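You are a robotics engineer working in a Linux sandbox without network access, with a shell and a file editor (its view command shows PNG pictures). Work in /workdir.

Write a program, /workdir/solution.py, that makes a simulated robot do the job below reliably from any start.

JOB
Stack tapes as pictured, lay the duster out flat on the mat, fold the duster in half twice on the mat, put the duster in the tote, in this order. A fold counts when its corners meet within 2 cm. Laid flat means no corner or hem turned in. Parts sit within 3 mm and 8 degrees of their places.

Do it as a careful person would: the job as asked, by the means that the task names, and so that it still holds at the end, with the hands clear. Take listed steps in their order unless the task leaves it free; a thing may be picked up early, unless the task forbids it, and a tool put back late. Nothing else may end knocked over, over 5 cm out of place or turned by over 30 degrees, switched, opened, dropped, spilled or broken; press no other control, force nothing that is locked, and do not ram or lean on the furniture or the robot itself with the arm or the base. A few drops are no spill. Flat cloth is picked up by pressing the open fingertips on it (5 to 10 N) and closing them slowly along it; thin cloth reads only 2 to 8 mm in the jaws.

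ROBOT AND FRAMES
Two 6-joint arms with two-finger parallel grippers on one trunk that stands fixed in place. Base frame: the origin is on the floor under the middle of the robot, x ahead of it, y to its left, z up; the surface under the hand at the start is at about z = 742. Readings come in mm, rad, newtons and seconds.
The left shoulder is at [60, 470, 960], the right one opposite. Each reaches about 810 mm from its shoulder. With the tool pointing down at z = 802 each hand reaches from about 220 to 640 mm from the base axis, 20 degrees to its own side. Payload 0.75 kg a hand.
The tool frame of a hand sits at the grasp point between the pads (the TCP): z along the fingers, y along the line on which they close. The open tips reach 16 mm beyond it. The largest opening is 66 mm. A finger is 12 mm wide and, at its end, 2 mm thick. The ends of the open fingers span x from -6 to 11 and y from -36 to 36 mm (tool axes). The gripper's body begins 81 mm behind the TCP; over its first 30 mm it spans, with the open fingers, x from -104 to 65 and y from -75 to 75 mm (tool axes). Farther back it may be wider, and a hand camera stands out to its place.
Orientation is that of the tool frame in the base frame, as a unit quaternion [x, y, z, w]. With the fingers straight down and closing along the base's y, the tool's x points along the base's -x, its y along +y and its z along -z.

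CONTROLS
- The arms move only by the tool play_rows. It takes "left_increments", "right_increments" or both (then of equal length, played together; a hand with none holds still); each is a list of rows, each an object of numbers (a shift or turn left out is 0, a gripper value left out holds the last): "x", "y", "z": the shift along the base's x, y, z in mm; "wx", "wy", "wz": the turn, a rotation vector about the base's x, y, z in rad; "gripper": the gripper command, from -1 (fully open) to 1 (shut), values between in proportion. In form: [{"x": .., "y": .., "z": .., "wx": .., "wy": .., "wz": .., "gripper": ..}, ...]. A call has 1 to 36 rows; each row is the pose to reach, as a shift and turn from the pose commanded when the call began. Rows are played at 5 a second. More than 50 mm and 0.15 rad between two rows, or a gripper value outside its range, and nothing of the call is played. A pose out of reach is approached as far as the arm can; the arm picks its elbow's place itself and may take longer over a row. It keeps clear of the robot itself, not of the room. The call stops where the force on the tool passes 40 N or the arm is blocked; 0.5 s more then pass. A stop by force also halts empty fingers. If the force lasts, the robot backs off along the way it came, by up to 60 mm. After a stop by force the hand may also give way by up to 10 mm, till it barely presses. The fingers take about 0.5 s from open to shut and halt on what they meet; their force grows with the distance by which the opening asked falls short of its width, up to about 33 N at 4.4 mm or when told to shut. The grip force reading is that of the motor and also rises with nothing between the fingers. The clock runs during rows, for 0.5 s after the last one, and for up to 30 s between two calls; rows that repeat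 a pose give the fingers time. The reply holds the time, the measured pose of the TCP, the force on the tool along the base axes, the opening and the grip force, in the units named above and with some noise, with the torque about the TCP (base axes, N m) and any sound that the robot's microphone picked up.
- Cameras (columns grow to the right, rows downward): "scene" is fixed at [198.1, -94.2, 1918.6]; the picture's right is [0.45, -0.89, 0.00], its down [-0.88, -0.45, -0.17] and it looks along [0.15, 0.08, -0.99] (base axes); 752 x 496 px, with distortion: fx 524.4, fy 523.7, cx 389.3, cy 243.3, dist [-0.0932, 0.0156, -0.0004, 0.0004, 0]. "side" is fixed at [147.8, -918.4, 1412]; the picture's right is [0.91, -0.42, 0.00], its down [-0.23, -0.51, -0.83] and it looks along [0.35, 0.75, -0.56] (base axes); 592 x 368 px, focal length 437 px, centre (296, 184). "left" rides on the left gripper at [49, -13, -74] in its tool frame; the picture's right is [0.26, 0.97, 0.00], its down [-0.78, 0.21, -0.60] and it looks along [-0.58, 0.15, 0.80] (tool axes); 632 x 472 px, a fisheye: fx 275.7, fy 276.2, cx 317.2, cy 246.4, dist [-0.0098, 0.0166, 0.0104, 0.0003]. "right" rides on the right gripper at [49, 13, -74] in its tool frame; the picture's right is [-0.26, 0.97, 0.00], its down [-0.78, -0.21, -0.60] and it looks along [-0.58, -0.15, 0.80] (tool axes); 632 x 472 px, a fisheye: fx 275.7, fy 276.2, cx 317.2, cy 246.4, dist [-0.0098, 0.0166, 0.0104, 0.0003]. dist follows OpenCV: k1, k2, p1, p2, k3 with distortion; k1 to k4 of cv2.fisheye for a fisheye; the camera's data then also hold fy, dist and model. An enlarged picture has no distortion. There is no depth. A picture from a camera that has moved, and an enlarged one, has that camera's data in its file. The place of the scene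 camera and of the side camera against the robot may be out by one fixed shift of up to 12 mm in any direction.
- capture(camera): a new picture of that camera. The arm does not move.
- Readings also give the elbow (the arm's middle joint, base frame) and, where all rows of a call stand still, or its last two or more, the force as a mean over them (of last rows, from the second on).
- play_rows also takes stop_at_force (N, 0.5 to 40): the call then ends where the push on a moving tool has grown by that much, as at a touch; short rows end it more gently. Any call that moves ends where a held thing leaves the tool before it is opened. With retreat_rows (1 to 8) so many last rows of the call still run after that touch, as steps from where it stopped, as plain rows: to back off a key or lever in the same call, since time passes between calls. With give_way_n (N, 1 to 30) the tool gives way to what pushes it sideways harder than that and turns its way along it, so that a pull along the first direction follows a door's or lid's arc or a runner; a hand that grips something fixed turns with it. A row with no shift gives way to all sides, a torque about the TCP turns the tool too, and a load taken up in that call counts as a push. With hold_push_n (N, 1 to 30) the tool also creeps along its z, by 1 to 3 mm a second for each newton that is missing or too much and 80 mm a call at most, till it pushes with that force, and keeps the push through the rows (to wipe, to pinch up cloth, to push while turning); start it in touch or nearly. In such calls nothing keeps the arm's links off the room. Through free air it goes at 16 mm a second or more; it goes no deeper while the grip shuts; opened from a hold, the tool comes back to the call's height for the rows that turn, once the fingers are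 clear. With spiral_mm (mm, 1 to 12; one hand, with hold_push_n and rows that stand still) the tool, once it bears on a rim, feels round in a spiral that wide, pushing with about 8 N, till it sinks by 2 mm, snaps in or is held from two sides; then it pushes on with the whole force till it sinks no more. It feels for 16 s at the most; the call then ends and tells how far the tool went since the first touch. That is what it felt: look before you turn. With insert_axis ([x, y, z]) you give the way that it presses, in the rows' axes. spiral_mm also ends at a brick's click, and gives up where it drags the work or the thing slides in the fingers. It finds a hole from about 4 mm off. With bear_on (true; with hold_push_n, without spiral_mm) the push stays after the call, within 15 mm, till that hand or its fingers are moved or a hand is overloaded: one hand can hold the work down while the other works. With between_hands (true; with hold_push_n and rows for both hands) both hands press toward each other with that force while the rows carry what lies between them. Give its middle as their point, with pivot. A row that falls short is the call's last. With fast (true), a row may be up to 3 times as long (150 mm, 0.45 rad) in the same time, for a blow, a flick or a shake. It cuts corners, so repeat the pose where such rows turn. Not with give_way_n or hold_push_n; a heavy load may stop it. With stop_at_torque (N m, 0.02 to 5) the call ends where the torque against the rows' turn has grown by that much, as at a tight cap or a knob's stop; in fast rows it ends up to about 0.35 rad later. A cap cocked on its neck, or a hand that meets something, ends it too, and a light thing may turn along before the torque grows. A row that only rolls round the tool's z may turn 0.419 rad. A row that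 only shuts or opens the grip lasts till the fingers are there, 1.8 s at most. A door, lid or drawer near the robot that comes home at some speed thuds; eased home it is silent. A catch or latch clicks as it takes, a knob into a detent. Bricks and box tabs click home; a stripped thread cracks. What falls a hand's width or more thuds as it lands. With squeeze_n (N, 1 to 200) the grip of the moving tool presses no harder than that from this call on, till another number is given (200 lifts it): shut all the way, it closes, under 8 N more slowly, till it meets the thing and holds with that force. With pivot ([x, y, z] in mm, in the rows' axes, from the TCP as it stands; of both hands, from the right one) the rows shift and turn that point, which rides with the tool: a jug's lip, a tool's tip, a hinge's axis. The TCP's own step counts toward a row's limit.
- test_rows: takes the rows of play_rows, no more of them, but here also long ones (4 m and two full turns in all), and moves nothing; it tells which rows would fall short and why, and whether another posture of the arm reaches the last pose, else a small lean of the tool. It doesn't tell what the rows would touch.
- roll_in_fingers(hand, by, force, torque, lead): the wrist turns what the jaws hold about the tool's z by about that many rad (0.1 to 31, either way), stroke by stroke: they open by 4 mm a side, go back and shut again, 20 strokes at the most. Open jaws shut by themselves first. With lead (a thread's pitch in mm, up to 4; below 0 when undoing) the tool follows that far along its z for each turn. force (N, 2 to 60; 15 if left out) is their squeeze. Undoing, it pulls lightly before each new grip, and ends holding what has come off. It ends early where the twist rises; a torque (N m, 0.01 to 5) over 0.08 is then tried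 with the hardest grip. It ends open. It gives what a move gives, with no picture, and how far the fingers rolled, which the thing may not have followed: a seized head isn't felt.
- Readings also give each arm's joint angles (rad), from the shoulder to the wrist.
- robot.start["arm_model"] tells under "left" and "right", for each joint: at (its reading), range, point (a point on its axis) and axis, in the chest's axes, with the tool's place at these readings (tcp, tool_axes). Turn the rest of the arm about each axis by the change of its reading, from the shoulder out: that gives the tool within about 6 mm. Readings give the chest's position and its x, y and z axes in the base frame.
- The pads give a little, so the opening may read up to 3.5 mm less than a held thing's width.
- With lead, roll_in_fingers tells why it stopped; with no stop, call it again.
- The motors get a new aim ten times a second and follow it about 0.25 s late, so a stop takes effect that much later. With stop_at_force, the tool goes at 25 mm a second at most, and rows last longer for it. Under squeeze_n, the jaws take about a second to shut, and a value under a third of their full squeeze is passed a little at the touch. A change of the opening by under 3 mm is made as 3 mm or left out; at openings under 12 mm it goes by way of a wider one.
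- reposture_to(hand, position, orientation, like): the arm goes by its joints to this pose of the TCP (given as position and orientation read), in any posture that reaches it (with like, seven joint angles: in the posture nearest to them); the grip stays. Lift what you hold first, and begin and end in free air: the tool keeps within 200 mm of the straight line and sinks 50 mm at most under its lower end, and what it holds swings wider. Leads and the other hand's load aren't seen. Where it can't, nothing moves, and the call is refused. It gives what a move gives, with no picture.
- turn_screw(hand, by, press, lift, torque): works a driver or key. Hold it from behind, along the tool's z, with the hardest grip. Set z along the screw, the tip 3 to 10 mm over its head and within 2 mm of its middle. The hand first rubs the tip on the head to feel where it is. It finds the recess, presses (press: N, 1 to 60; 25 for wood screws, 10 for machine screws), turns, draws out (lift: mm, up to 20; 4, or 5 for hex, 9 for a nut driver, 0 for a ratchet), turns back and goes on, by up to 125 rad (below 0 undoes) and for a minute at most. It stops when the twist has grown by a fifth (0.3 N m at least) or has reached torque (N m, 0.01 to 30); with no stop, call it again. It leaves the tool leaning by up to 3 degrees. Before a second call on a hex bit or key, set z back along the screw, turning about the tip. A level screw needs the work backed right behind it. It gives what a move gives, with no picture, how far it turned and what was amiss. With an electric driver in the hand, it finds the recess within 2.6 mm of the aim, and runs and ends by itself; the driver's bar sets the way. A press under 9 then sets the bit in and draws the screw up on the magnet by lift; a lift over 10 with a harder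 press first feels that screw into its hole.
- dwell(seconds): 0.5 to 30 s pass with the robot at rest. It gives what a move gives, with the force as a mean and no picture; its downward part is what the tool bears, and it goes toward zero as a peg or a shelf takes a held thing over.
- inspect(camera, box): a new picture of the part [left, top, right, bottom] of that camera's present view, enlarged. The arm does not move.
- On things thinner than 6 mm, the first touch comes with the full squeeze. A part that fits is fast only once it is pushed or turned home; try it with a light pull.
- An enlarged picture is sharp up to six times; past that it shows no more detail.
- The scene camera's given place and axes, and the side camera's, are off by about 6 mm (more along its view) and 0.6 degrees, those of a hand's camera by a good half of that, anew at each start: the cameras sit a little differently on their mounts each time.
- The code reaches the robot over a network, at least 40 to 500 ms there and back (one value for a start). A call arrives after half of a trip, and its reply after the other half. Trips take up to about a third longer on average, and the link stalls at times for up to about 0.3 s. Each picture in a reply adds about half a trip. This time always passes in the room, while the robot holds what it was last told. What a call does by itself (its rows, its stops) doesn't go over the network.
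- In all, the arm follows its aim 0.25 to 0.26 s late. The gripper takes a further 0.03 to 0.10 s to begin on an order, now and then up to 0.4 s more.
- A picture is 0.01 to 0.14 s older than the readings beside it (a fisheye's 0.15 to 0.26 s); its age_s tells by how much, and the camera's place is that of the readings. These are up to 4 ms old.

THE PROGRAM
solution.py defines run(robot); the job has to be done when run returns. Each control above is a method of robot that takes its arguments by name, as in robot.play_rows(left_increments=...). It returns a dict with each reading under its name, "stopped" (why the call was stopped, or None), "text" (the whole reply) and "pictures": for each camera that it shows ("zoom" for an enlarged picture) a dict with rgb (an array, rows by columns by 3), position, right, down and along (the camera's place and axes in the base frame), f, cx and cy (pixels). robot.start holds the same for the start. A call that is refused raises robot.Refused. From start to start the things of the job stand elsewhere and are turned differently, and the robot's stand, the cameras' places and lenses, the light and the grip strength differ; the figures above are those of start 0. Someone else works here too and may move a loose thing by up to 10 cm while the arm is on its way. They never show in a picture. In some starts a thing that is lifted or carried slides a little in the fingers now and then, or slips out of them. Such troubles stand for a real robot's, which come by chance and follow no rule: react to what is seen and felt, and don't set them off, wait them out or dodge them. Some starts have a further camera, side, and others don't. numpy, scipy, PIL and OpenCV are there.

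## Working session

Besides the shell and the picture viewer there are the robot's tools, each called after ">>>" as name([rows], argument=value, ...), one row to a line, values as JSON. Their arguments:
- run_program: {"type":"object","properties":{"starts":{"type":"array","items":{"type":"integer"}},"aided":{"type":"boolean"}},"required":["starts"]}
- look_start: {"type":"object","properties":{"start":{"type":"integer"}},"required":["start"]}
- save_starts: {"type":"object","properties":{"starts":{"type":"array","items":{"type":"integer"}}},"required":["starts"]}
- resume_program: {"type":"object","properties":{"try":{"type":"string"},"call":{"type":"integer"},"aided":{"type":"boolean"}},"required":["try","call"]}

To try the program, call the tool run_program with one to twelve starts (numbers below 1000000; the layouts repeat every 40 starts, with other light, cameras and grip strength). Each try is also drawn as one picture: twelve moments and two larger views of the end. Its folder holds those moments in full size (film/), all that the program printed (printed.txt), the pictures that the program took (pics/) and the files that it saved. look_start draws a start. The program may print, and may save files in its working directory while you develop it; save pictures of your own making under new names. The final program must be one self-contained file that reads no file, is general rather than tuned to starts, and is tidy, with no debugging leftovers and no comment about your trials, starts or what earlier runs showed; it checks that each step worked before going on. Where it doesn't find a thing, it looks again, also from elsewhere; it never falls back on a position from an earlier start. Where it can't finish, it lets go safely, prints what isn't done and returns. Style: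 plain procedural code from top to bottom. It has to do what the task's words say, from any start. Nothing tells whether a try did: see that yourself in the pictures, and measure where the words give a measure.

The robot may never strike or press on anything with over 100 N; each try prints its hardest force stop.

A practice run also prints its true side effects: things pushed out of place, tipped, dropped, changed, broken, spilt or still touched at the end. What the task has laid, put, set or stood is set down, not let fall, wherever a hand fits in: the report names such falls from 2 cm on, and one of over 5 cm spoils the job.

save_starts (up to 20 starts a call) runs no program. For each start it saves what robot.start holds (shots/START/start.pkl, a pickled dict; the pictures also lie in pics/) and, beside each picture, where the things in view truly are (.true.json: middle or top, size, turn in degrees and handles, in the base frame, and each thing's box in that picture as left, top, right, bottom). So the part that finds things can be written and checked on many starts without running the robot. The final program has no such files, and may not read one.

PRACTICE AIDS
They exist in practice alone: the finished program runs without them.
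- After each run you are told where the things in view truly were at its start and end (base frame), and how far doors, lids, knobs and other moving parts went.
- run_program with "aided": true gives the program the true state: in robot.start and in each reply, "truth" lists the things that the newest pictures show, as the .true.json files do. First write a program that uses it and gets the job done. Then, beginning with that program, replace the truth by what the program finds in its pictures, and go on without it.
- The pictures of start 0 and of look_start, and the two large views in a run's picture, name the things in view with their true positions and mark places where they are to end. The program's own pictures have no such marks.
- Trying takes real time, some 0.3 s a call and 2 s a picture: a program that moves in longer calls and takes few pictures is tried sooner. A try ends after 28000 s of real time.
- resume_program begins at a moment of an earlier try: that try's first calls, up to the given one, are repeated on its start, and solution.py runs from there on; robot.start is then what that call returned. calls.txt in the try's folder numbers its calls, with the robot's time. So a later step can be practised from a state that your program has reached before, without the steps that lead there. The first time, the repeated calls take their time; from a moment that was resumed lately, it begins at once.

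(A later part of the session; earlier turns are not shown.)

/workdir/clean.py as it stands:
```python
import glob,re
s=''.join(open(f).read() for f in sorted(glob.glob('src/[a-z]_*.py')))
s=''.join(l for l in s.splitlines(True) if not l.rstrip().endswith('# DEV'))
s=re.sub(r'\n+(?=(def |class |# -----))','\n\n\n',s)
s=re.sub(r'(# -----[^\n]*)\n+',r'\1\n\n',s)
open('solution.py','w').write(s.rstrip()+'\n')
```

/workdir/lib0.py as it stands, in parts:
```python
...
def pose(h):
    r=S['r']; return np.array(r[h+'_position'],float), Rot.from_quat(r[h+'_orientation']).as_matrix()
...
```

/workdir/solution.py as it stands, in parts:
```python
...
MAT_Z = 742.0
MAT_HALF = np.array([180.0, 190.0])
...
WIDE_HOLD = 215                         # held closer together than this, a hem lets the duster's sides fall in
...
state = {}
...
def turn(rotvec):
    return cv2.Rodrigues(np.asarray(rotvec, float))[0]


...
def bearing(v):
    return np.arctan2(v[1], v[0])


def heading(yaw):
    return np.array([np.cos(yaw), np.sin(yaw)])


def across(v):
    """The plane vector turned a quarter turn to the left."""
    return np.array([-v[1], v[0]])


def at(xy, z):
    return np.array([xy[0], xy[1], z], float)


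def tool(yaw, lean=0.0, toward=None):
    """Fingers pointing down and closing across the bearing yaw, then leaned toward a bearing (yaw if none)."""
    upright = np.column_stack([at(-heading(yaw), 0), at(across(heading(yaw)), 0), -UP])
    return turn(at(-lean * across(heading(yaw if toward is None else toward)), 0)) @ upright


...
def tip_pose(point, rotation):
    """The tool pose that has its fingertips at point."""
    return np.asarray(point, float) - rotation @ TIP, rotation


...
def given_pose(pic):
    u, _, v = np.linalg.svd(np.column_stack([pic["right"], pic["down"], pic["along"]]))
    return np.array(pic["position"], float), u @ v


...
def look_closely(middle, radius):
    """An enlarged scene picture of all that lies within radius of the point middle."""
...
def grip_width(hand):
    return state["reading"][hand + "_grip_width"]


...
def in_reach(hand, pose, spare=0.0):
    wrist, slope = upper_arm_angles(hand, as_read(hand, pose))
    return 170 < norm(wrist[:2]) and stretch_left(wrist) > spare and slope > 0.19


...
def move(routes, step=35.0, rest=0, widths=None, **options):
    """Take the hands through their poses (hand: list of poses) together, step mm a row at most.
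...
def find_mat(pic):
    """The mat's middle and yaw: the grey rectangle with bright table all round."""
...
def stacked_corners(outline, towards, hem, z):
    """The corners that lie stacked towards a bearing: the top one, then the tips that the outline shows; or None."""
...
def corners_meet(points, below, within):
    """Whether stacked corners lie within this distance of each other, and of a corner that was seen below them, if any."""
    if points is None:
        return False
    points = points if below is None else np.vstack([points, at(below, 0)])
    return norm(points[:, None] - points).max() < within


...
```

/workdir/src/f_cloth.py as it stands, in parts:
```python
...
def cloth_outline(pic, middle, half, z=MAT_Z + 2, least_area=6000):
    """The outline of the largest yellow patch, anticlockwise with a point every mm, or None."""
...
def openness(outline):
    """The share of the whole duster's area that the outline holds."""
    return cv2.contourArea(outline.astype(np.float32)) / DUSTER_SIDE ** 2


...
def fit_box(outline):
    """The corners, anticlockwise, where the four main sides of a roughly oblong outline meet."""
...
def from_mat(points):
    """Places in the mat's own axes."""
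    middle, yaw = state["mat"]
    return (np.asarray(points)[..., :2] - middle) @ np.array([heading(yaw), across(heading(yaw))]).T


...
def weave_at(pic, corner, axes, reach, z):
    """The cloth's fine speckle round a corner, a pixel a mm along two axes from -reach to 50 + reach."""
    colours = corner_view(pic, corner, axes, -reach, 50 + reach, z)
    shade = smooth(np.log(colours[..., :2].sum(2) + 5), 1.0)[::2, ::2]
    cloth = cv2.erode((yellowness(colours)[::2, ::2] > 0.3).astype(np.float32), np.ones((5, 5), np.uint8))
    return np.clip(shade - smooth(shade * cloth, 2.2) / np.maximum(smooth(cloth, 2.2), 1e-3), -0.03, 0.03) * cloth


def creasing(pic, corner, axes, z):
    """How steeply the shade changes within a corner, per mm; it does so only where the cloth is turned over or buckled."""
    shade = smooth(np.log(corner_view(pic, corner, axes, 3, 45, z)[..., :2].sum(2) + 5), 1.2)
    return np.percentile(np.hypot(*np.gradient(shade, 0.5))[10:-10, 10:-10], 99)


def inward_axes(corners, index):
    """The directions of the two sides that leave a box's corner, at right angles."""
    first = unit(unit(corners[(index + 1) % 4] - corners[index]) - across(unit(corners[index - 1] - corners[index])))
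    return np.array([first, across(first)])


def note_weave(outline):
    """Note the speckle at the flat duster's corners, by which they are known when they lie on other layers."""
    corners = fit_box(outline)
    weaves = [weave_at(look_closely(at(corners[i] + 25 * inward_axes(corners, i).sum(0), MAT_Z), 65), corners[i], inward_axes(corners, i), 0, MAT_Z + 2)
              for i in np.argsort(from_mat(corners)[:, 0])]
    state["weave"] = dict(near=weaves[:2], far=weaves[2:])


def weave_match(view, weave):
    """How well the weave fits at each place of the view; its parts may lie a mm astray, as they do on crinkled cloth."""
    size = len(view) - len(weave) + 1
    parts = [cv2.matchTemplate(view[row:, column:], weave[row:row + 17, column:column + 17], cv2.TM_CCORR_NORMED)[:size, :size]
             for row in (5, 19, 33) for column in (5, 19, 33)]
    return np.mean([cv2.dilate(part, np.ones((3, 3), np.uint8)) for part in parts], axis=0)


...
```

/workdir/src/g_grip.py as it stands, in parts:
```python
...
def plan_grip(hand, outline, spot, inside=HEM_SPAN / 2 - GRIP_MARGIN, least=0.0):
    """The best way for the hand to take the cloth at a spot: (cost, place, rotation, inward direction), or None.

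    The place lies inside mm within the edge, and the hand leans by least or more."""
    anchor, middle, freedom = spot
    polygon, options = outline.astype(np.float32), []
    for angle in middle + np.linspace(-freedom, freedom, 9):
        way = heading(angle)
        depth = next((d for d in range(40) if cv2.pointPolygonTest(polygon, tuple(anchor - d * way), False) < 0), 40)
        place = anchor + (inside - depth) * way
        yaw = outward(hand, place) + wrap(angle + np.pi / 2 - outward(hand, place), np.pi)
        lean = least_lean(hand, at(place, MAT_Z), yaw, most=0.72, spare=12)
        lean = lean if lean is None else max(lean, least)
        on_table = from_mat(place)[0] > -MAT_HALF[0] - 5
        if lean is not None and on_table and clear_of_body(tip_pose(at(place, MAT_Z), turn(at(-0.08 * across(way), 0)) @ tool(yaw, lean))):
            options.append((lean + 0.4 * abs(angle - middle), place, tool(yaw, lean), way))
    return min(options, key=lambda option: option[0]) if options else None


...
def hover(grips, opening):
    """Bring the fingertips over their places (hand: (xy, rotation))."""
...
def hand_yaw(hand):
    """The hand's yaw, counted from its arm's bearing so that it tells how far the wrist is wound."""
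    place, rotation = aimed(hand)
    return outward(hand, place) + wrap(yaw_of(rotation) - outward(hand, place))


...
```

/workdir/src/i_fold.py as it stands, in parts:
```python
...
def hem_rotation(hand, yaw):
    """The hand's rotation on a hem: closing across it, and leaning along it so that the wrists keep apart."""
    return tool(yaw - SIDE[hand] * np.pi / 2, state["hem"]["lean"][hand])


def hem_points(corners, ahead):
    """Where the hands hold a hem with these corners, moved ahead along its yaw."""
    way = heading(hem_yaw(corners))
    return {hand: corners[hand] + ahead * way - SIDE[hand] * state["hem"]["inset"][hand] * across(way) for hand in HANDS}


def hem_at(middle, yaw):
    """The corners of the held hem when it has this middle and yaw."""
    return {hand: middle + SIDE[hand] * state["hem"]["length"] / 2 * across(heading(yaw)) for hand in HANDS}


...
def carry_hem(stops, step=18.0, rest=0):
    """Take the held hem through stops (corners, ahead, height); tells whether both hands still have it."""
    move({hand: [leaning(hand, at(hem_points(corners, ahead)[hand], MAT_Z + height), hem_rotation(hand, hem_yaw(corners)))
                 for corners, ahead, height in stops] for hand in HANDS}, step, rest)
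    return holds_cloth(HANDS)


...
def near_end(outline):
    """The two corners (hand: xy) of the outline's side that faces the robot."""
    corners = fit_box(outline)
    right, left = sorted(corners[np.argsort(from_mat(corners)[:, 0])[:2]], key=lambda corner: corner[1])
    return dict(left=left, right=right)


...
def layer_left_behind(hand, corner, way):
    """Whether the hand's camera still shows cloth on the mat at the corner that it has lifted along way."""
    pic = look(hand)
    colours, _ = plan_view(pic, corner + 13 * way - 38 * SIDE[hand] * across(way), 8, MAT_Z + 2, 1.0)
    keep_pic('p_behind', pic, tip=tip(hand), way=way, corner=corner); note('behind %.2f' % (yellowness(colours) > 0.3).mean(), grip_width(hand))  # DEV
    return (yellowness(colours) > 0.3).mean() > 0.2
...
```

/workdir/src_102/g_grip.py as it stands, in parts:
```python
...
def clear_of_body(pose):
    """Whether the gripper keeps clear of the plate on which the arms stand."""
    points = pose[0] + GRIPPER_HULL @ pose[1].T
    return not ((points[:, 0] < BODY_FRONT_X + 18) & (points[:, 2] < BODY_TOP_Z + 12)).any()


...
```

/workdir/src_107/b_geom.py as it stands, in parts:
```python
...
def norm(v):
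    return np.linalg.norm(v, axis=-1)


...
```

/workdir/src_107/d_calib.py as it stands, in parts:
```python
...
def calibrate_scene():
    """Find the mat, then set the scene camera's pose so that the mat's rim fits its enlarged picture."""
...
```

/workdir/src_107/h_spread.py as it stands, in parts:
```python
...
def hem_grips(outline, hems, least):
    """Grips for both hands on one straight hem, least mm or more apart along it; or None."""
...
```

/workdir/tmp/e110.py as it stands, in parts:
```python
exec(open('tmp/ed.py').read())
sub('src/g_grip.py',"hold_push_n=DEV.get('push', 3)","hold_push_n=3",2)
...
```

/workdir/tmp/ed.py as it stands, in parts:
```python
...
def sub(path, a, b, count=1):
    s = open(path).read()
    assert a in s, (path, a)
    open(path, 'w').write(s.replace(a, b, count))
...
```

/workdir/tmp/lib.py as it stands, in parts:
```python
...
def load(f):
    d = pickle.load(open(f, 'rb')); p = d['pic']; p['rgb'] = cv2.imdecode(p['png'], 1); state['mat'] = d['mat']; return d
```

```bash
cd /workdir; awk 'length>138 {print FILENAME": "FNR": "$0}' src/[a-j]_*.py | grep -v "# DEV$"; cat runs/102_start89/pics/004_scene.json | head -c 600
```

```text
src/f_cloth.py: 166:     weaves = [weave_at(look_closely(at(corners[i] + 25 * inward_axes(corners, i).sum(0), MAT_Z), 65), corners[i], inward_axes(corners, i), 0, MAT_Z + 2)
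src/g_grip.py: 40:         if lean is not None and on_table and clear_of_body(tip_pose(at(place, MAT_Z), turn(at(-0.08 * across(way), 0)) @ tool(yaw, lean))):
src/g_grip.py: 71:         shifts = {hand: (up[hand][0] + down[hand][0]) / 2 - (up[hand][1] - down[hand][1]) / grip_width(hand) - rolls[hand] for hand in hands}
src/g_grip.py: 188:         if not (hover(over, 0) if height == 50 else move({hand: [tip_pose(at(xy, level + height), rotation)] for hand, (xy, rotation) in over.items()}, 8)):
src/g_grip.py: 255:         carry({hand: [tip(hand) + shift, at(tip(hand) + shift, MAT_Z + 18)] for hand in holding}, {hand: hand_yaw(hand) for hand in holding})
src/h_spread.py: 216:         plans = stack is None and spreads < (5 if nearly else 3) and (hem_grips(outline, hems, WIDE_HOLD) or hem_grips(outline, hems, least_hold))
src/i_fold.py: 214:         if all(in_reach(hand, tip_pose(at(point, MAT_Z + 15), hem_rotation(hand, yaw)), 15) for hand, point in hem_points(guesses, -45).items()):
src/i_fold.py: 240:     if not carry_hem([(hem_at(start, yaw), reach + 14, 45)], rest=1) or layer_left_behind(first, ends[first], heading(yaw)) or grip_width(first) < 1.3:
{"position": [148.7, -75.9, 1881.0], "right": [0.0971, -0.9953, 0.0], "down": [-0.9527, -0.0929, -0.2894], "along": [0.288, 0.0281, -0.9572], "f": 628.5, "cx": 389.3, "cy": 243.3, "fy": 627.8, "dist": [-0.0932, 0.0156, -0.0004, 0.0004, 0], "model": "radial", "age_s": 0.054}
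```

```bash
cd /workdir; cat > tmp/e111.py <<'E'
exec(open('tmp/ed.py').read())
sub('src/f_cloth.py','''    corners = fit_box(outline)
    weaves = [weave_at(look_closely(at(corners[i] + 25 * inward_axes(corners, i).sum(0), MAT_Z), 65), corners[i], inward_axes(corners, i), 0, MAT_Z + 2)
              for i in np.argsort(from_mat(corners)[:, 0])]
''','''    corners, weaves = fit_box(outline), []
    for index in np.argsort(from_mat(corners)[:, 0]):
        corner, axes = corners[index], inward_axes(corners, index)
        weaves.append(weave_at(look_closely(at(corner + 25 * axes.sum(0), MAT_Z), 65), corner, axes, 0, MAT_Z + 2))
''')
sub('src/g_grip.py','''        lean = lean if lean is None else max(lean, least)
        on_table = from_mat(place)[0] > -MAT_HALF[0] - 5
        if lean is not None and on_table and clear_of_body(tip_pose(at(place, MAT_Z), turn(at(-0.08 * across(way), 0)) @ tool(yaw, lean))):
''','''        if lean is None or from_mat(place)[0] <= -MAT_HALF[0] - 5:
            continue
        lean = max(lean, least)
        if clear_of_body(tip_pose(at(place, MAT_Z), turn(at(-0.08 * across(way), 0)) @ tool(yaw, lean))):
''')
sub('src/g_grip.py','''/ grip_width(hand) - rolls[hand] for hand in hands}''','''/ grip_width(hand) - rolls[hand]
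                  for hand in hands}''')
sub('src/g_grip.py','''        if not (hover(over, 0) if height == 50 else move({hand: [tip_pose(at(xy, level + height), rotation)] for hand, (xy, rotation) in over.items()}, 8)):
''','''        routes = {hand: [tip_pose(at(xy, level + height), rotation)] for hand, (xy, rotation) in over.items()}
        if not (hover(over, 0) if height == 50 else move(routes, 8)):
''')
sub('src/g_grip.py','''for hand in holding}, {hand: hand_yaw(hand) for hand in holding})''','''for hand in holding},
              {hand: hand_yaw(hand) for hand in holding})''')
sub('src/h_spread.py','''        plans = stack is None and spreads < (5 if nearly else 3) and (hem_grips(outline, hems, WIDE_HOLD) or hem_grips(outline, hems, least_hold))
''','''        plans = (stack is None and spreads < (5 if nearly else 3)
                 and (hem_grips(outline, hems, WIDE_HOLD) or hem_grips(outline, hems, least_hold)))
''')
sub('src/i_fold.py','''        if all(in_reach(hand, tip_pose(at(point, MAT_Z + 15), hem_rotation(hand, yaw)), 15) for hand, point in hem_points(guesses, -45).items()):
''','''        if all(in_reach(hand, tip_pose(at(point, MAT_Z + 15), hem_rotation(hand, yaw)), 15)
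               for hand, point in hem_points(guesses, -45).items()):
''')
sub('src/i_fold.py','''    if not carry_hem([(hem_at(start, yaw), reach + 14, 45)], rest=1) or layer_left_behind(first, ends[first], heading(yaw)) or grip_width(first) < 1.3:
''','''    lifted = carry_hem([(hem_at(start, yaw), reach + 14, 45)], rest=1)
    if not lifted or layer_left_behind(first, ends[first], heading(yaw)) or grip_width(first) < 1.3:
''')
E
python3 tmp/e111.py; python3 clean.py; python3 chk.py 1; cat > tmp/smoke.py <<'E'
import json,glob,pickle,os,cv2,numpy as np,importlib.util
from PIL import Image
sp=importlib.util.spec_from_file_location('s','/workdir/solution.py'); S=importlib.util.module_from_spec(sp); sp.loader.exec_module(S)
bad=0
for d in sorted(glob.glob('/workdir/runs/10[2347]_*')):
    f=sorted(glob.glob(d+'/pics/*_scene.png'))[1]; p=json.load(open(f[:-3]+'json')); p['rgb']=np.array(Image.open(f).convert('RGB')); p['pose']=S.given_pose(p)
    if d.endswith(('89','200','120')): print(d, S.find_mat(p))
for f in ['107_start200/736','107_start200/735','107_start217/390','107_start203/386','107_start206/949']:
    dr,n=f.split('/'); d=pickle.load(open('/workdir/runs/%s_p_top.pkl'%f,'rb')); p=d['pic']; p['rgb']=cv2.imdecode(p['png'],1)
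    cl=[g for g in sorted(glob.glob('/workdir/runs/'+dr+'/*_cloth.pkl')) if int(os.path.basename(g).split('_')[0])<int(n)][-1]
    o=pickle.load(open(cl,'rb'))['outline']; S.state.update(mat=d['mat'],weave=d['weave'],reading=dict(time_s=100.)); S.look_closely=lambda *a:p
    pts=S.stacked_corners(o,S.bearing(-d['axes'].sum(0)),d['hem'],747 if d['hem']=='near' else 751); print(f,None if pts is None else pts.round().tolist(),S.corners_meet(pts,None,15))
S.note_weave(o); print({k:[w.shape for w in v] for k,v in S.state['weave'].items()})
print([np.interp(t,(0.2*S.FOLD_TIME,S.FOLD_TIME),(0,S.HIDDEN_MARGIN)) for t in (4000,1000,100)])
E
python3 tmp/smoke.py
```

```text
unused set()
/workdir/runs/102_start89 (array([463.92214565, -63.22273567]), np.float64(0.002079659563255734))
/workdir/runs/103_start120 (array([ 416.32355262, -103.36708931]), np.float64(-0.004636231890922725))
/workdir/runs/104_start120 (array([ 416.32355262, -103.36708931]), np.float64(-0.004636231890922725))
/workdir/runs/107_start200 (array([ 413.66566414, -109.46277985]), np.float64(0.002974016909885856))
107_start200/736 None False
107_start200/735 [[279.0, -82.0, 12.0], [276.0, -79.0, 0.0], [276.0, -79.0, 0.0]] True
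107_start217/390 [[437.0, 135.0, 9.0], [448.0, 139.0, 0.0], [449.0, 138.0, 0.0]] False
107_start203/386 [[591.0, -383.0, 0.0], [591.0, -380.0, 0.0]] True
107_start206/949 None False
{'near': [(50, 50), (50, 50)], 'far': [(50, 50), (50, 50)]}
[np.float64(5.0), np.float64(2.65625), np.float64(0.0)]
```

```bash
cd /workdir; cp solution.py final_108.py; cp -r src src_108; md5sum solution.py
```

```text
6c23c7e22022b6d775d87d16806787c4  solution.py
```

>>> run_program(starts=[20,21,22,23,24,25,26,27,28,29,30,31])

```text
start 20: the program ran to its end; ended at 1566 s after 748 calls; force stops 0; side effects: none; picture: runs/108_start20/film.png
truly, at the start (base frame, mm): black tape roll middle [419.0, 341.0, 749.0], turned 92.0 degrees; red tape roll middle [321.0, 402.0, 749.0], turned 114.0 degrees; green tape roll middle [302.0, 279.0, 749.0], turned 7.0 degrees; yellow tape roll middle [444.0, 247.0, 751.0], turned 108.0 degrees; duster middle [575.0, 302.0, 758.0], its own corners [[626.0, 334.0, 741.0], [646.0, 257.0, 768.0], [484.0, 295.0, 741.0], [514.0, 412.0, 742.0]], 25% lying open; mat top [468.0, 32.0, 742.0], turned -90.0 degrees; tote top [513.0, -303.0, 744.0], turned -90.0 degrees
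truly, at the end (base frame, mm): black tape roll middle [346.0, -305.0, 753.0], turned 25.0 degrees; red tape roll middle [346.0, -304.0, 772.0], turned 42.0 degrees; green tape roll middle [347.0, -305.0, 791.0], turned -43.0 degrees; yellow tape roll middle [347.0, -305.0, 810.0], turned 67.0 degrees; duster middle [500.0, -300.0, 750.0], its own corners [[575.0, -369.0, 753.0], [579.0, -362.0, 752.0], [579.0, -372.0, 748.0], [575.0, -368.0, 751.0]], 25% lying open; mat top [468.0, 32.0, 742.0], turned -90.0 degrees; tote top [507.0, -301.0, 744.0], turned -89.0 degrees; wire hank middle [345.0, -781.0, 753.0], turned 90.0 degrees; wire hank middle [433.0, -824.0, 753.0], turned 90.0 degrees; wire hank middle [331.0, -868.0, 753.0], turned 90.0 degrees; tote middle [462.0, -302.0, 782.0], turned -89.0 degrees; wire hank middle [438.0, -923.0, 753.0], turned 90.0 degrees
The duster was not seen to lie folded in the tote.
Done: the tapes are stacked and the folded duster is in the tote.

start 21: the program ran to its end; ended at 369 s after 229 calls; force stops 2, the hardest at 40 N; side effects: none; picture: runs/108_start21/film.png
truly, at the start (base frame, mm): black tape roll middle [405.0, 224.0, 749.0], turned 105.0 degrees; red tape roll middle [319.0, 189.0, 749.0], turned 99.0 degrees; green tape roll middle [371.0, 407.0, 749.0], turned -100.0 degrees; yellow tape roll middle [347.0, 318.0, 749.0], turned 83.0 degrees; duster middle [601.0, 317.0, 756.0], its own corners [[665.0, 318.0, 741.0], [665.0, 241.0, 754.0], [511.0, 348.0, 741.0], [552.0, 424.0, 741.0]], 27% lying open; mat top [468.0, -68.0, 742.0], turned -90.0 degrees; tote top [513.0, -403.0, 744.0], turned -90.0 degrees
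truly, at the end (base frame, mm): black tape roll middle [353.0, -402.0, 753.0], turned 28.0 degrees; red tape roll middle [351.0, -403.0, 772.0], turned 40.0 degrees; green tape roll middle [353.0, -402.0, 791.0], turned 174.0 degrees; yellow tape roll middle [353.0, -403.0, 810.0], turned 5.0 degrees; duster middle [398.0, 13.0, 760.0], its own corners [[422.0, 65.0, 743.0], [472.0, -24.0, 743.0], [347.0, 11.0, 761.0], [480.0, 48.0, 747.0]], 15% lying open; mat top [468.0, -68.0, 742.0], turned -90.0 degrees; tote top [513.0, -403.0, 744.0], turned -90.0 degrees; tote middle [468.0, -403.0, 782.0], turned -90.0 degrees; wire hank middle [345.0, -881.0, 753.0], turned 90.0 degrees
Stopped: the duster was not found
Not done: lay the duster flat; fold the duster twice; put the duster in the tote

start 22: the program ran to its end; ended at 5854 s after 3229 calls; force stops 0; side effects: none; picture: runs/108_start22/film.png
truly, at the start (base frame, mm): black tape roll middle [394.0, 219.0, 749.0], turned 100.0 degrees; red tape roll middle [290.0, 181.0, 749.0], turned -42.0 degrees; green tape roll middle [396.0, 310.0, 749.0], turned 99.0 degrees; yellow tape roll middle [300.0, 277.0, 749.0], turned -87.0 degrees; duster middle [616.0, 306.0, 757.0], its own corners [[665.0, 344.0, 741.0], [688.0, 272.0, 768.0], [523.0, 293.0, 742.0], [523.0, 389.0, 744.0]], 24% lying open; mat top [468.0, -68.0, 742.0], turned -90.0 degrees; tote top [513.0, -403.0, 744.0], turned -90.0 degrees; tote middle [468.0, -403.0, 782.0], turned -90.0 degrees
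truly, at the end (base frame, mm): black tape roll middle [352.0, -404.0, 753.0], turned 31.0 degrees; red tape roll middle [351.0, -403.0, 772.0], turned -114.0 degrees; green tape roll middle [351.0, -403.0, 791.0], turned 18.0 degrees; yellow tape roll middle [353.0, -403.0, 810.0], turned -153.0 degrees; duster middle [508.0, -404.0, 751.0], its own corners [[451.0, -476.0, 748.0], [430.0, -486.0, 749.0], [432.0, -492.0, 745.0], [446.0, -471.0, 748.0]], 27% lying open; mat top [468.0, -68.0, 742.0], turned -90.0 degrees; tote top [513.0, -403.0, 744.0], turned -90.0 degrees; tote middle [468.0, -403.0, 782.0], turned -90.0 degrees; wire hank middle [345.0, -881.0, 753.0], turned 90.0 degrees; wire hank middle [433.0, -924.0, 753.0], turned 90.0 degrees
The fold's corners were not seen to meet.
The fold's corners were not seen to meet.
The fold's corners were not seen to meet.
The fold's corners were not seen to meet.
The fold's corners were not seen to meet.
The fold's corners were not seen to meet.
The fold's corners were not seen to meet.
The fold's corners were not seen to meet.
The fold's corners were not seen to meet.
The fold's corners were not seen to meet.
The fold's corners were not seen to meet.
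Done: the tapes are stacked and the folded duster is in the tote.

start 23: the program ran to its end; ended at 4610 s after 2245 calls; force stops 0; side effects: none; picture: runs/108_start23/film.png
truly, at the start (base frame, mm): black tape roll middle [402.0, 234.0, 749.0], turned 86.0 degrees; red tape roll middle [297.0, 163.0, 749.0], turned -172.0 degrees; green tape roll middle [423.0, 153.0, 749.0], turned 0.0 degrees; yellow tape roll middle [325.0, 327.0, 749.0], turned 96.0 degrees; duster middle [614.0, 277.0, 757.0], its own corners [[661.0, 312.0, 741.0], [703.0, 248.0, 760.0], [536.0, 267.0, 741.0], [546.0, 377.0, 741.0]], 25% lying open; mat top [468.0, -68.0, 742.0], turned -90.0 degrees; tote top [513.0, -403.0, 744.0], turned -90.0 degrees
truly, at the end (base frame, mm): black tape roll middle [351.0, -403.0, 753.0], turned 15.0 degrees; red tape roll middle [352.0, -404.0, 772.0], turned 134.0 degrees; green tape roll middle [353.0, -404.0, 791.0], turned -64.0 degrees; yellow tape roll middle [352.0, -403.0, 810.0], turned 19.0 degrees; duster middle [506.0, -405.0, 751.0], its own corners [[432.0, -477.0, 753.0], [440.0, -481.0, 752.0], [438.0, -476.0, 753.0], [447.0, -485.0, 758.0]], 24% lying open; mat top [468.0, -68.0, 742.0], turned -90.0 degrees; tote top [513.0, -403.0, 744.0], turned -90.0 degrees; tote middle [468.0, -403.0, 782.0], turned -90.0 degrees; wire hank middle [345.0, -881.0, 753.0], turned 90.0 degrees; wire hank middle [433.0, -924.0, 753.0], turned 90.0 degrees
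The duster was not seen to lie folded in the tote.
The fold's corners were not seen to meet.
The fold's corners were not seen to meet.
The fold's corners were not seen to meet.
Done: the tapes are stacked and the folded duster is in the tote.

start 24: the program ran to its end; ended at 5738 s after 2846 calls; force stops 0; side effects: none; picture: runs/108_start24/film.png
truly, at the start (base frame, mm): black tape roll middle [312.0, 320.0, 749.0], turned -71.0 degrees; red tape roll middle [342.0, 184.0, 749.0], turned -168.0 degrees; green tape roll middle [409.0, 308.0, 749.0], turned 96.0 degrees; yellow tape roll middle [455.0, 413.0, 749.0], turned 106.0 degrees; duster middle [610.0, 314.0, 756.0], its own corners [[665.0, 326.0, 741.0], [694.0, 258.0, 766.0], [548.0, 330.0, 741.0], [631.0, 416.0, 741.0]], 26% lying open; mat top [468.0, -68.0, 742.0], turned -90.0 degrees; tote top [513.0, -403.0, 744.0], turned -90.0 degrees
truly, at the end (base frame, mm): black tape roll middle [352.0, -404.0, 753.0], turned -145.0 degrees; red tape roll middle [352.0, -404.0, 772.0], turned 126.0 degrees; green tape roll middle [353.0, -404.0, 791.0], turned 21.0 degrees; yellow tape roll middle [352.0, -404.0, 810.0], turned 4.0 degrees; duster middle [471.0, -52.0, 744.0], its own corners [[315.0, -210.0, 747.0], [595.0, -174.0, 744.0], [624.0, 106.0, 743.0], [326.0, 94.0, 747.0]], 97% lying open; mat top [468.0, -68.0, 742.0], turned -90.0 degrees; tote top [513.0, -403.0, 744.0], turned -90.0 degrees; tote middle [468.0, -403.0, 782.0], turned -90.0 degrees; wire hank middle [345.0, -881.0, 753.0], turned 90.0 degrees; wire hank middle [433.0, -924.0, 753.0], turned 90.0 degrees
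The duster was not seen to lie folded in the tote.
The fold's corners were not seen to meet.
The fold's corners were not seen to meet.
The fold's corners were not seen to meet.
The fold's corners were not seen to meet.
The fold's corners were not seen to meet.
The fold's corners were not seen to meet.
The fold's corners were not seen to meet.
Stopped: the duster could not be laid flat
Not done: lay the duster flat; fold the duster twice; put the duster in the tote

start 25: the program ran to its end; ended at 5006 s after 2969 calls; force stops 0; side effects: none; picture: runs/108_start25/film.png
truly, at the start (base frame, mm): black tape roll middle [401.0, 198.0, 751.0], turned -90.0 degrees; red tape roll middle [307.0, 231.0, 749.0], turned 74.0 degrees; green tape roll middle [336.0, 476.0, 749.0], turned -42.0 degrees; yellow tape roll middle [337.0, 334.0, 749.0], turned 112.0 degrees; duster middle [592.0, 308.0, 758.0], its own corners [[650.0, 327.0, 741.0], [666.0, 252.0, 766.0], [511.0, 311.0, 741.0], [543.0, 409.0, 741.0]], 25% lying open; mat top [468.0, -18.0, 742.0], turned -90.0 degrees; tote top [513.0, -353.0, 744.0], turned -90.0 degrees
truly, at the end (base frame, mm): black tape roll middle [354.0, -353.0, 753.0], turned -147.0 degrees; red tape roll middle [353.0, -352.0, 772.0], turned 21.0 degrees; green tape roll middle [352.0, -354.0, 791.0], turned -141.0 degrees; yellow tape roll middle [353.0, -353.0, 810.0], turned 40.0 degrees; duster middle [508.0, -359.0, 750.0], its own corners [[435.0, -430.0, 755.0], [436.0, -441.0, 745.0], [428.0, -424.0, 750.0], [435.0, -428.0, 748.0]], 26% lying open; mat top [468.0, -18.0, 742.0], turned -90.0 degrees; tote top [513.0, -353.0, 744.0], turned -90.0 degrees; wire hank middle [345.0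, -831.0, 753.0], turned 90.0 degrees; tote middle [468.0, -353.0, 782.0], turned -90.0 degrees; wire hank middle [433.0, -874.0, 753.0], turned 90.0 degrees; wire hank middle [331.0, -918.0, 753.0], turned 90.0 degrees
The duster was not seen to lie folded in the tote.
The fold's corners were not seen to meet.
The fold's corners were not seen to meet.
The duster was not seen to lie folded in the tote.
The fold's corners were not seen to meet.
The fold's corners were not seen to meet.
The fold's corners were not seen to meet.
The fold's corners were not seen to meet.
The fold's corners were not seen to meet.
The fold's corners were not seen to meet.
The fold's corners were not seen to meet.
Done: the tapes are stacked and the folded duster is in the tote.

start 26: the program ran to its end; ended at 5672 s after 2922 calls; force stops 0; side effects: none; picture: runs/108_start26/film.png
truly, at the start (base frame, mm): black tape roll middle [394.0, 324.0, 749.0], turned 90.0 degrees; red tape roll middle [352.0, 238.0, 751.0], turned -143.0 degrees; green tape roll middle [402.0, 437.0, 749.0], turned -104.0 degrees; yellow tape roll middle [306.0, 458.0, 749.0], turned -26.0 degrees; duster middle [600.0, 408.0, 756.0], its own corners [[650.0, 453.0, 741.0], [697.0, 374.0, 754.0], [517.0, 402.0, 741.0], [513.0, 493.0, 742.0]], 27% lying open; mat top [468.0, 32.0, 742.0], turned -90.0 degrees; tote top [513.0, -303.0, 744.0], turned -90.0 degrees; tote middle [468.0, -303.0, 782.0], turned -90.0 degrees
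truly, at the end (base frame, mm): black tape roll middle [348.0, -312.0, 753.0], turned 27.0 degrees; red tape roll middle [347.0, -312.0, 772.0], turned 168.0 degrees; green tape roll middle [347.0, -313.0, 791.0], turned 175.0 degrees; yellow tape roll middle [348.0, -312.0, 810.0], turned -110.0 degrees; duster middle [431.0, 23.0, 747.0], its own corners [[453.0, 141.0, 745.0], [435.0, 117.0, 743.0], [432.0, 113.0, 743.0], [448.0, 124.0, 752.0]], 29% lying open; mat top [468.0, 32.0, 742.0], turned -90.0 degrees; tote top [508.0, -307.0, 744.0], turned -88.0 degrees; wire hank middle [345.0, -781.0, 753.0], turned 90.0 degrees; wire hank middle [433.0, -824.0, 753.0], turned 90.0 degrees; wire hank middle [331.0, -868.0, 753.0], turned 90.0 degrees; tote middle [463.0, -309.0, 782.0], turned -88.0 degrees; wire hank middle [438.0, -923.0, 753.0], turned 90.0 degrees
The duster was not seen to lie folded in the tote.
The fold's corners were not seen to meet.
The fold's corners were not seen to meet.
The fold's corners were not seen to meet.
The fold's corners were not seen to meet.
The fold's corners were not seen to meet.
The fold's corners were not seen to meet.
The fold's corners were not seen to meet.
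The fold's corners were not seen to meet.
The fold's corners were not seen to meet.
The fold's corners were not seen to meet.
The fold's corners were not seen to meet.
Not done: fold the duster twice; put the duster in the tote

start 27: the program ran to its end; ended at 1614 s after 906 calls; force stops 0; side effects: none; picture: runs/108_start27/film.png
truly, at the start (base frame, mm): black tape roll middle [405.0, 249.0, 749.0], turned -132.0 degrees; red tape roll middle [306.0, 158.0, 749.0], turned -1.0 degrees; green tape roll middle [343.0, 389.0, 749.0], turned -42.0 degrees; yellow tape roll middle [304.0, 259.0, 749.0], turned -70.0 degrees; duster middle [580.0, 291.0, 758.0], its own corners [[636.0, 327.0, 741.0], [669.0, 251.0, 752.0], [517.0, 296.0, 741.0], [519.0, 392.0, 741.0]], 25% lying open; mat top [468.0, -68.0, 742.0], turned -90.0 degrees; tote top [513.0, -403.0, 744.0], turned -90.0 degrees; tote middle [468.0, -403.0, 782.0], turned -90.0 degrees
truly, at the end (base frame, mm): black tape roll middle [352.0, -404.0, 753.0], turned 146.0 degrees; red tape roll middle [352.0, -403.0, 772.0], turned -56.0 degrees; green tape roll middle [353.0, -404.0, 791.0], turned -132.0 degrees; yellow tape roll middle [354.0, -403.0, 810.0], turned -135.0 degrees; duster middle [510.0, -414.0, 749.0], its own corners [[435.0, -483.0, 748.0], [438.0, -485.0, 747.0], [440.0, -491.0, 752.0], [448.0, -498.0, 755.0]], 26% lying open; mat top [468.0, -68.0, 742.0], turned -90.0 degrees; tote top [514.0, -403.0, 744.0], turned -90.0 degrees; tote middle [469.0, -403.0, 782.0], turned -90.0 degrees; wire hank middle [345.0, -881.0, 753.0], turned 90.0 degrees; wire hank middle [433.0, -924.0, 753.0], turned 90.0 degrees
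The fold's corners were not seen to meet.
Done: the tapes are stacked and the folded duster is in the tote.

start 28: the program ran to its end; ended at 4744 s after 2805 calls; force stops 0; side effects: none; picture: runs/108_start28/film.png
truly, at the start (base frame, mm): black tape roll middle [417.0, 203.0, 749.0], turned -90.0 degrees; red tape roll middle [421.0, 447.0, 749.0], turned -152.0 degrees; green tape roll middle [385.0, 331.0, 749.0], turned 113.0 degrees; yellow tape roll middle [300.0, 194.0, 749.0], turned -89.0 degrees; duster middle [605.0, 251.0, 758.0], its own corners [[668.0, 301.0, 741.0], [682.0, 203.0, 762.0], [511.0, 249.0, 741.0], [554.0, 361.0, 741.0]], 27% lying open; mat top [468.0, -68.0, 742.0], turned -90.0 degrees; tote top [513.0, -403.0, 744.0], turned -90.0 degrees; tote middle [468.0, -403.0, 782.0], turned -90.0 degrees
truly, at the end (base frame, mm): black tape roll middle [353.0, -403.0, 753.0], turned -159.0 degrees; red tape roll middle [352.0, -402.0, 772.0], turned 107.0 degrees; green tape roll middle [352.0, -403.0, 791.0], turned 30.0 degrees; yellow tape roll middle [353.0, -404.0, 810.0], turned -146.0 degrees; duster middle [506.0, -411.0, 750.0], its own corners [[436.0, -492.0, 745.0], [435.0, -487.0, 746.0], [436.0, -489.0, 745.0], [442.0, -476.0, 758.0]], 24% lying open; mat top [468.0, -68.0, 742.0], turned -90.0 degrees; tote top [513.0, -403.0, 744.0], turned -90.0 degrees; tote middle [468.0, -403.0, 782.0], turned -90.0 degrees; wire hank middle [345.0, -881.0, 753.0], turned 90.0 degrees; wire hank middle [433.0, -924.0, 753.0], turned 90.0 degrees; wire hank middle [332.0, -968.0, 753.0], turned 90.0 degrees
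The fold's corners were not seen to meet.
The fold's corners were not seen to meet.
The duster was not seen to lie folded in the tote.
The fold's corners were not seen to meet.
The fold's corners were not seen to meet.
The fold's corners were not seen to meet.
The fold's corners were not seen to meet.
The fold's corners were not seen to meet.
The fold's corners were not seen to meet.
The fold's corners were not seen to meet.
Not done: keep the duster's corners within 2 cm of each other in the tote

start 29: the program ran to its end; ended at 5627 s after 3152 calls; force stops 0; side effects: none; picture: runs/108_start29/film.png
truly, at the start (base frame, mm): black tape roll middle [397.0, 207.0, 749.0], turned 89.0 degrees; red tape roll middle [313.0, 218.0, 749.0], turned 67.0 degrees; green tape roll middle [395.0, 389.0, 749.0], turned -137.0 degrees; yellow tape roll middle [292.0, 368.0, 749.0], turned 83.0 degrees; duster middle [601.0, 336.0, 757.0], its own corners [[662.0, 354.0, 741.0], [670.0, 270.0, 758.0], [522.0, 353.0, 741.0], [553.0, 444.0, 741.0]], 27% lying open; mat top [468.0, -68.0, 742.0], turned -90.0 degrees; tote top [513.0, -403.0, 744.0], turned -90.0 degrees; tote middle [468.0, -403.0, 782.0], turned -90.0 degrees
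truly, at the end (base frame, mm): black tape roll middle [352.0, -403.0, 753.0], turned 21.0 degrees; red tape roll middle [352.0, -403.0, 772.0], turned 7.0 degrees; green tape roll middle [352.0, -404.0, 791.0], turned 130.0 degrees; yellow tape roll middle [352.0, -402.0, 810.0], turned 2.0 degrees; duster middle [482.0, -98.0, 746.0], its own corners [[573.0, -240.0, 748.0], [574.0, -237.0, 748.0], [316.0, -70.0, 757.0], [320.0, -71.0, 744.0]], 49% lying open; mat top [468.0, -68.0, 742.0], turned -90.0 degrees; tote top [513.0, -403.0, 744.0], turned -90.0 degrees; tote middle [468.0, -403.0, 782.0], turned -90.0 degrees; wire hank middle [345.0, -881.0, 753.0], turned 90.0 degrees; wire hank middle [433.0, -924.0, 753.0], turned 90.0 degrees
The fold's corners were not seen to meet.
The fold's corners were not seen to meet.
The fold's corners were not seen to meet.
The fold's corners were not seen to meet.
The fold's corners were not seen to meet.
The fold's corners were not seen to meet.
The fold's corners were not seen to meet.
The fold's corners were not seen to meet.
The fold's corners were not seen to meet.
Not done: fold the duster twice; put the duster in the tote

start 30: the program ran to its end; ended at 1830 s after 1089 calls; force stops 0; side effects: none; picture: runs/108_start30/film.png
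truly, at the start (base frame, mm): black tape roll middle [393.0, 426.0, 749.0], turned 70.0 degrees; red tape roll middle [278.0, 185.0, 749.0], turned 151.0 degrees; green tape roll middle [410.0, 261.0, 749.0], turned 85.0 degrees; yellow tape roll middle [310.0, 280.0, 749.0], turned 60.0 degrees; duster middle [591.0, 290.0, 756.0], its own corners [[645.0, 319.0, 741.0], [675.0, 238.0, 754.0], [522.0, 300.0, 742.0], [573.0, 391.0, 741.0]], 25% lying open; mat top [468.0, -68.0, 742.0], turned -90.0 degrees; tote top [513.0, -403.0, 744.0], turned -90.0 degrees
truly, at the end (base frame, mm): black tape roll middle [354.0, -403.0, 753.0], turned -26.0 degrees; red tape roll middle [353.0, -402.0, 772.0], turned 132.0 degrees; green tape roll middle [354.0, -402.0, 791.0], turned 9.0 degrees; yellow tape roll middle [353.0, -404.0, 810.0], turned -8.0 degrees; duster middle [509.0, -401.0, 750.0], its own corners [[438.0, -458.0, 764.0], [450.0, -483.0, 745.0], [427.0, -473.0, 745.0], [439.0, -467.0, 761.0]], 25% lying open; mat top [468.0, -68.0, 742.0], turned -90.0 degrees; tote top [514.0, -403.0, 744.0], turned -90.0 degrees; tote middle [469.0, -403.0, 782.0], turned -90.0 degrees; wire hank middle [345.0, -881.0, 753.0], turned 90.0 degrees; wire hank middle [433.0, -924.0, 753.0], turned 90.0 degrees
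The fold's corners were not seen to meet.
The duster was not seen to lie folded in the tote.
The fold's corners were not seen to meet.
Done: the tapes are stacked and the folded duster is in the tote.

start 31: the program ran to its end; ended at 5416 s after 2957 calls; force stops 0; side effects: none; picture: runs/108_start31/film.png
truly, at the start (base frame, mm): black tape roll middle [399.0, 194.0, 749.0], turned 72.0 degrees; red tape roll middle [306.0, 195.0, 749.0], turned 78.0 degrees; green tape roll middle [427.0, 398.0, 749.0], turned -76.0 degrees; yellow tape roll middle [416.0, 295.0, 749.0], turned 94.0 degrees; duster middle [589.0, 273.0, 756.0], its own corners [[648.0, 292.0, 742.0], [649.0, 210.0, 766.0], [497.0, 285.0, 741.0], [563.0, 371.0, 741.0]], 26% lying open; mat top [468.0, -68.0, 742.0], turned -90.0 degrees; tote top [513.0, -403.0, 744.0], turned -90.0 degrees; tote middle [468.0, -403.0, 782.0], turned -90.0 degrees
truly, at the end (base frame, mm): black tape roll middle [353.0, -404.0, 753.0], turned 4.0 degrees; red tape roll middle [353.0, -403.0, 772.0], turned 24.0 degrees; green tape roll middle [353.0, -403.0, 791.0], turned -170.0 degrees; yellow tape roll middle [353.0, -402.0, 810.0], turned 15.0 degrees; duster middle [498.0, -94.0, 746.0], its own corners [[601.0, -228.0, 751.0], [591.0, -225.0, 751.0], [329.0, -82.0, 760.0], [332.0, -83.0, 743.0]], 47% lying open; mat top [468.0, -68.0, 742.0], turned -90.0 degrees; tote top [513.0, -403.0, 744.0], turned -90.0 degrees; tote middle [468.0, -403.0, 782.0], turned -90.0 degrees; wire hank middle [345.0, -881.0, 753.0], turned 90.0 degrees; wire hank middle [433.0, -924.0, 753.0], turned 90.0 degrees
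The fold's corners were not seen to meet.
The fold's corners were not seen to meet.
The fold's corners were not seen to meet.
The fold's corners were not seen to meet.
The fold's corners were not seen to meet.
The fold's corners were not seen to meet.
The fold's corners were not seen to meet.
The fold's corners were not seen to meet.
The fold's corners were not seen to meet.
The fold's corners were not seen to meet.
The fold's corners were not seen to meet.
The fold's corners were not seen to meet.
Not done: fold the duster twice; put the duster in the tote
```

```bash
cd /workdir; ls runs/108_start31 runs/108_start31/pics | head -20; ls runs/108_start31/pics | wc -l; sed -n 300,312p runs/108_start31/calls.txt | cut -c1-200; grep -c inspect runs/108_start31/calls.txt; grep -h "# DEV$" src/[a-j]_*.py | grep -vE "^\s*(note|keep|show|for hand in [a-zA-Z]*: (note|show|snap))" | cut -c1-170; tail -3 runs/108_start21/calls.txt | cut -c1-200; ls runs/108_start21/pics | tail -12
```

```text
runs/108_start31:
calls.txt
film
film.png
pics
printed.txt
solution.py

runs/108_start31/pics:
000_left.json
000_left.png
000_right.json
000_right.png
000_scene.json
000_scene.png
000_side.json
000_side.png
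004_scene.json
004_scene.png
005_zoom.json
1144
300 524.4 s play_rows
301 525.6 s play_rows
302 526.9 s play_rows
303 528.9 s play_rows
304 530.5 s play_rows
305 532.2 s play_rows
306 537.5 s play_rows
307 538.8 s play_rows
308 540.1 s play_rows
309 541.3 s play_rows
310 542.6 s play_rows
311 546.5 s play_rows
312 551.5 s play_rows
230
    if time.time() - DEV['t0'] > DEV.get('limit', 1e9): return -1e4  # DEV
    if DEV.get('scores') is not None: DEV['scores'].append(np.sort(score[score == cv2.dilate(score, np.ones((51, 51), np.uint8))])[::-1][:6])  # DEV
        if max(size) > 200 and DEV.get('scores') is not None: DEV['scores'].append(np.round(size))  # DEV
            log_cloth(pic, outline)  # DEV
    trace = {hand: [] for hand in ways}  # DEV
        for hand, way in ways.items(): d = outer_finger(hand, way) - starts[hand][0]; e = d[:2] - share * travels[hand]; trace[hand].append('%.0f/%.0f/%.0f' % (e @ way, e
    z0 = {hand: round(tip(hand)[2] - MAT_Z, 1) for hand in grips}  # DEV
    z1 = {hand: round(tip(hand)[2] - MAT_Z, 1) for hand in grips}  # DEV
        DEV['tag'] = 'T%.1f' % yaw  # DEV
        DEV['tag'] = ''  # DEV
        if tolerance > 30: keep_pic('p_' + hand, pic, guess=guesses[hand], way=way)  # DEV
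    f1_report('low')  # DEV
    held_report('drawn')  # DEV
    held_report('low'); f2_report('low'); snap(first, 'low', (170, 90, 490, 330))  # DEV
    DEV['sense'] = sense  # DEV
        f2_report('NUD') if 'duster' in DEV['truth'] else 0  # DEV
    tc('FLAT')  # DEV
    f1_report('F1') if 'duster' in DEV['truth'] else 0  # DEV
            f2_report('F2') if 'duster' in DEV['truth'] else 0  # DEV
            f2_report('END') if 'duster' in DEV['truth'] else 0  # DEV
227 361.0 s play_rows
228 363.2 s play_rows
229 368.9 s play_rows
255_scene.json
255_scene.png
256_scene.json
256_scene.png
257_left.json
257_left.png
258_zoom.json
258_zoom.png
259_right.json
259_right.png
260_zoom.json
260_zoom.png
```

```bash
cd /workdir; cat > tmp/rep.py <<'E'
import json,glob,sys,os,cv2,numpy as np,importlib.util,pickle
from PIL import Image
np.set_printoptions(suppress=True,precision=0,linewidth=200)
sp=importlib.util.spec_from_file_location('s','/workdir/final_108.py'); S=importlib.util.module_from_spec(sp); sp.loader.exec_module(S)
def ld(f):
    p=json.load(open(f[:-3]+'json')); p['rgb']=np.array(Image.open(f).convert('RGB')); return p
def key(f): return int(os.path.basename(f).split('_')[0])
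for st in sys.argv[1:]:
    d='/workdir/runs/108_start%s/pics/'%st; zs=sorted(glob.glob(d+'*_zoom.png'),key=key); S.state.clear()
    sc=ld(sorted(glob.glob(d+'*_scene.png'),key=key)[1]); sc['pose']=S.given_pose(sc)
    S.look=lambda c:sc; S.look_closely=lambda *a:ld(zs[0]); S.calibrate_scene(); pose=S.state['scene_pose']
    def field(p):
        w,h=p['rgb'].shape[1::-1]; r=pose[1]@np.array([(w/2-p['cx'])/p['f'],(h/2-p['cy'])/p['f'],1]); t=(745-pose[0][2])/r[2]
        return (pose[0]+t*r)[:2], t*w/2/p['f']
    out=[];last=None;wv=[];line=''
    for f in zs[1:]:
        j=json.load(open(f[:-3]+'json')); w,h=Image.open(f).size; j['rgb']=np.zeros((h,w,0)); mid,rad=field(j)
        if rad>100: last=(f,mid,rad); o=None; wv=[]; continue
        if last is None: continue
        if o is None:
            p=ld(last[0]); p['pose']=pose; o=S.cloth_outline(p,last[1],last[2])
            if o is None: continue
            box=S.fit_box(o); op=S.openness(o)
        if op<0.15: continue
        p=ld(f); p['pose']=pose; i=S.norm(box-mid).argmin(); ax=S.inward_axes(box,i)
        if S.norm(box[i]-mid)>70: continue
        if op>0.85:
            wv.append(S.weave_at(p,box[i],ax,0,744))
            if len(wv)==4: S.state['weave']=dict(near=wv[:2],far=wv[2:]); line+='\n %s FLAT'%st
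            continue
        if 'weave' not in S.state: continue
        hem='near' if op>0.4 else 'far'; z=747 if hem=='near' else 751
        best=(0,)
        for angle in np.radians(np.arange(-15,16,3)):
            tu=ax@np.array([S.heading(angle),S.across(S.heading(angle))]); view=S.weave_at(p,box[i],tu,36,z)
            for w in S.state['weave'][hem]+[w.T.copy() for w in S.state['weave'][hem]]:
                s=S.weave_match(view,w); r,c=np.unravel_index(s.argmax(),s.shape)
                if s.max()>best[0]: best=(s.max(),r,c,tu,view,w)
        s,r,c,tu,view,w=best; place=box[i]+np.array([r-36,c-36])@tu
        t20=cv2.matchTemplate(view[r:r+28,c:c+28],w[4:24,4:24],cv2.TM_CCORR_NORMED).max(); cr=S.creasing(p,place,tu,z)
        S.look_closely=lambda *a:p; pts=S.stacked_corners(o,S.bearing(-ax.sum(0)),hem,z)
        sp_=-1 if pts is None else S.norm(pts[:,None]-pts).max()
        line+=' |%s%d %.2f %.2f c%.0f =%.0f'%('n' if hem=='near' else ('E' if S.from_mat(mid)[1]<-240 else 'F'),key(f),s,t20,cr*1000,sp_)
    print(line,flush=True)
E
(timeout 100 python3 tmp/rep.py 31 22 > tmp/r1.txt 2>&1 &  timeout 100 python3 tmp/rep.py 26 29 > tmp/r2.txt 2>&1; wait); cat tmp/r1.txt tmp/r2.txt
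```

```text
 31 FLAT
 31 FLAT
 31 FLAT
 31 FLAT
 31 FLAT
 31 FLAT
 31 FLAT
 31 FLAT
 31 FLAT
 31 FLAT
 31 FLAT
 31 FLAT

 22 FLAT
 22 FLAT
 22 FLAT
 22 FLAT
 22 FLAT
 22 FLAT
 22 FLAT
 22 FLAT
 22 FLAT
 22 FLAT
 22 FLAT
 22 FLAT

 26 FLAT
 26 FLAT
 26 FLAT
 26 FLAT
 26 FLAT
 26 FLAT
 26 FLAT
 26 FLAT
 26 FLAT
 26 FLAT
 26 FLAT
 26 FLAT

 29 FLAT
 29 FLAT
 29 FLAT
 29 FLAT
 29 FLAT
 29 FLAT
 29 FLAT
 29 FLAT
 29 FLAT
```

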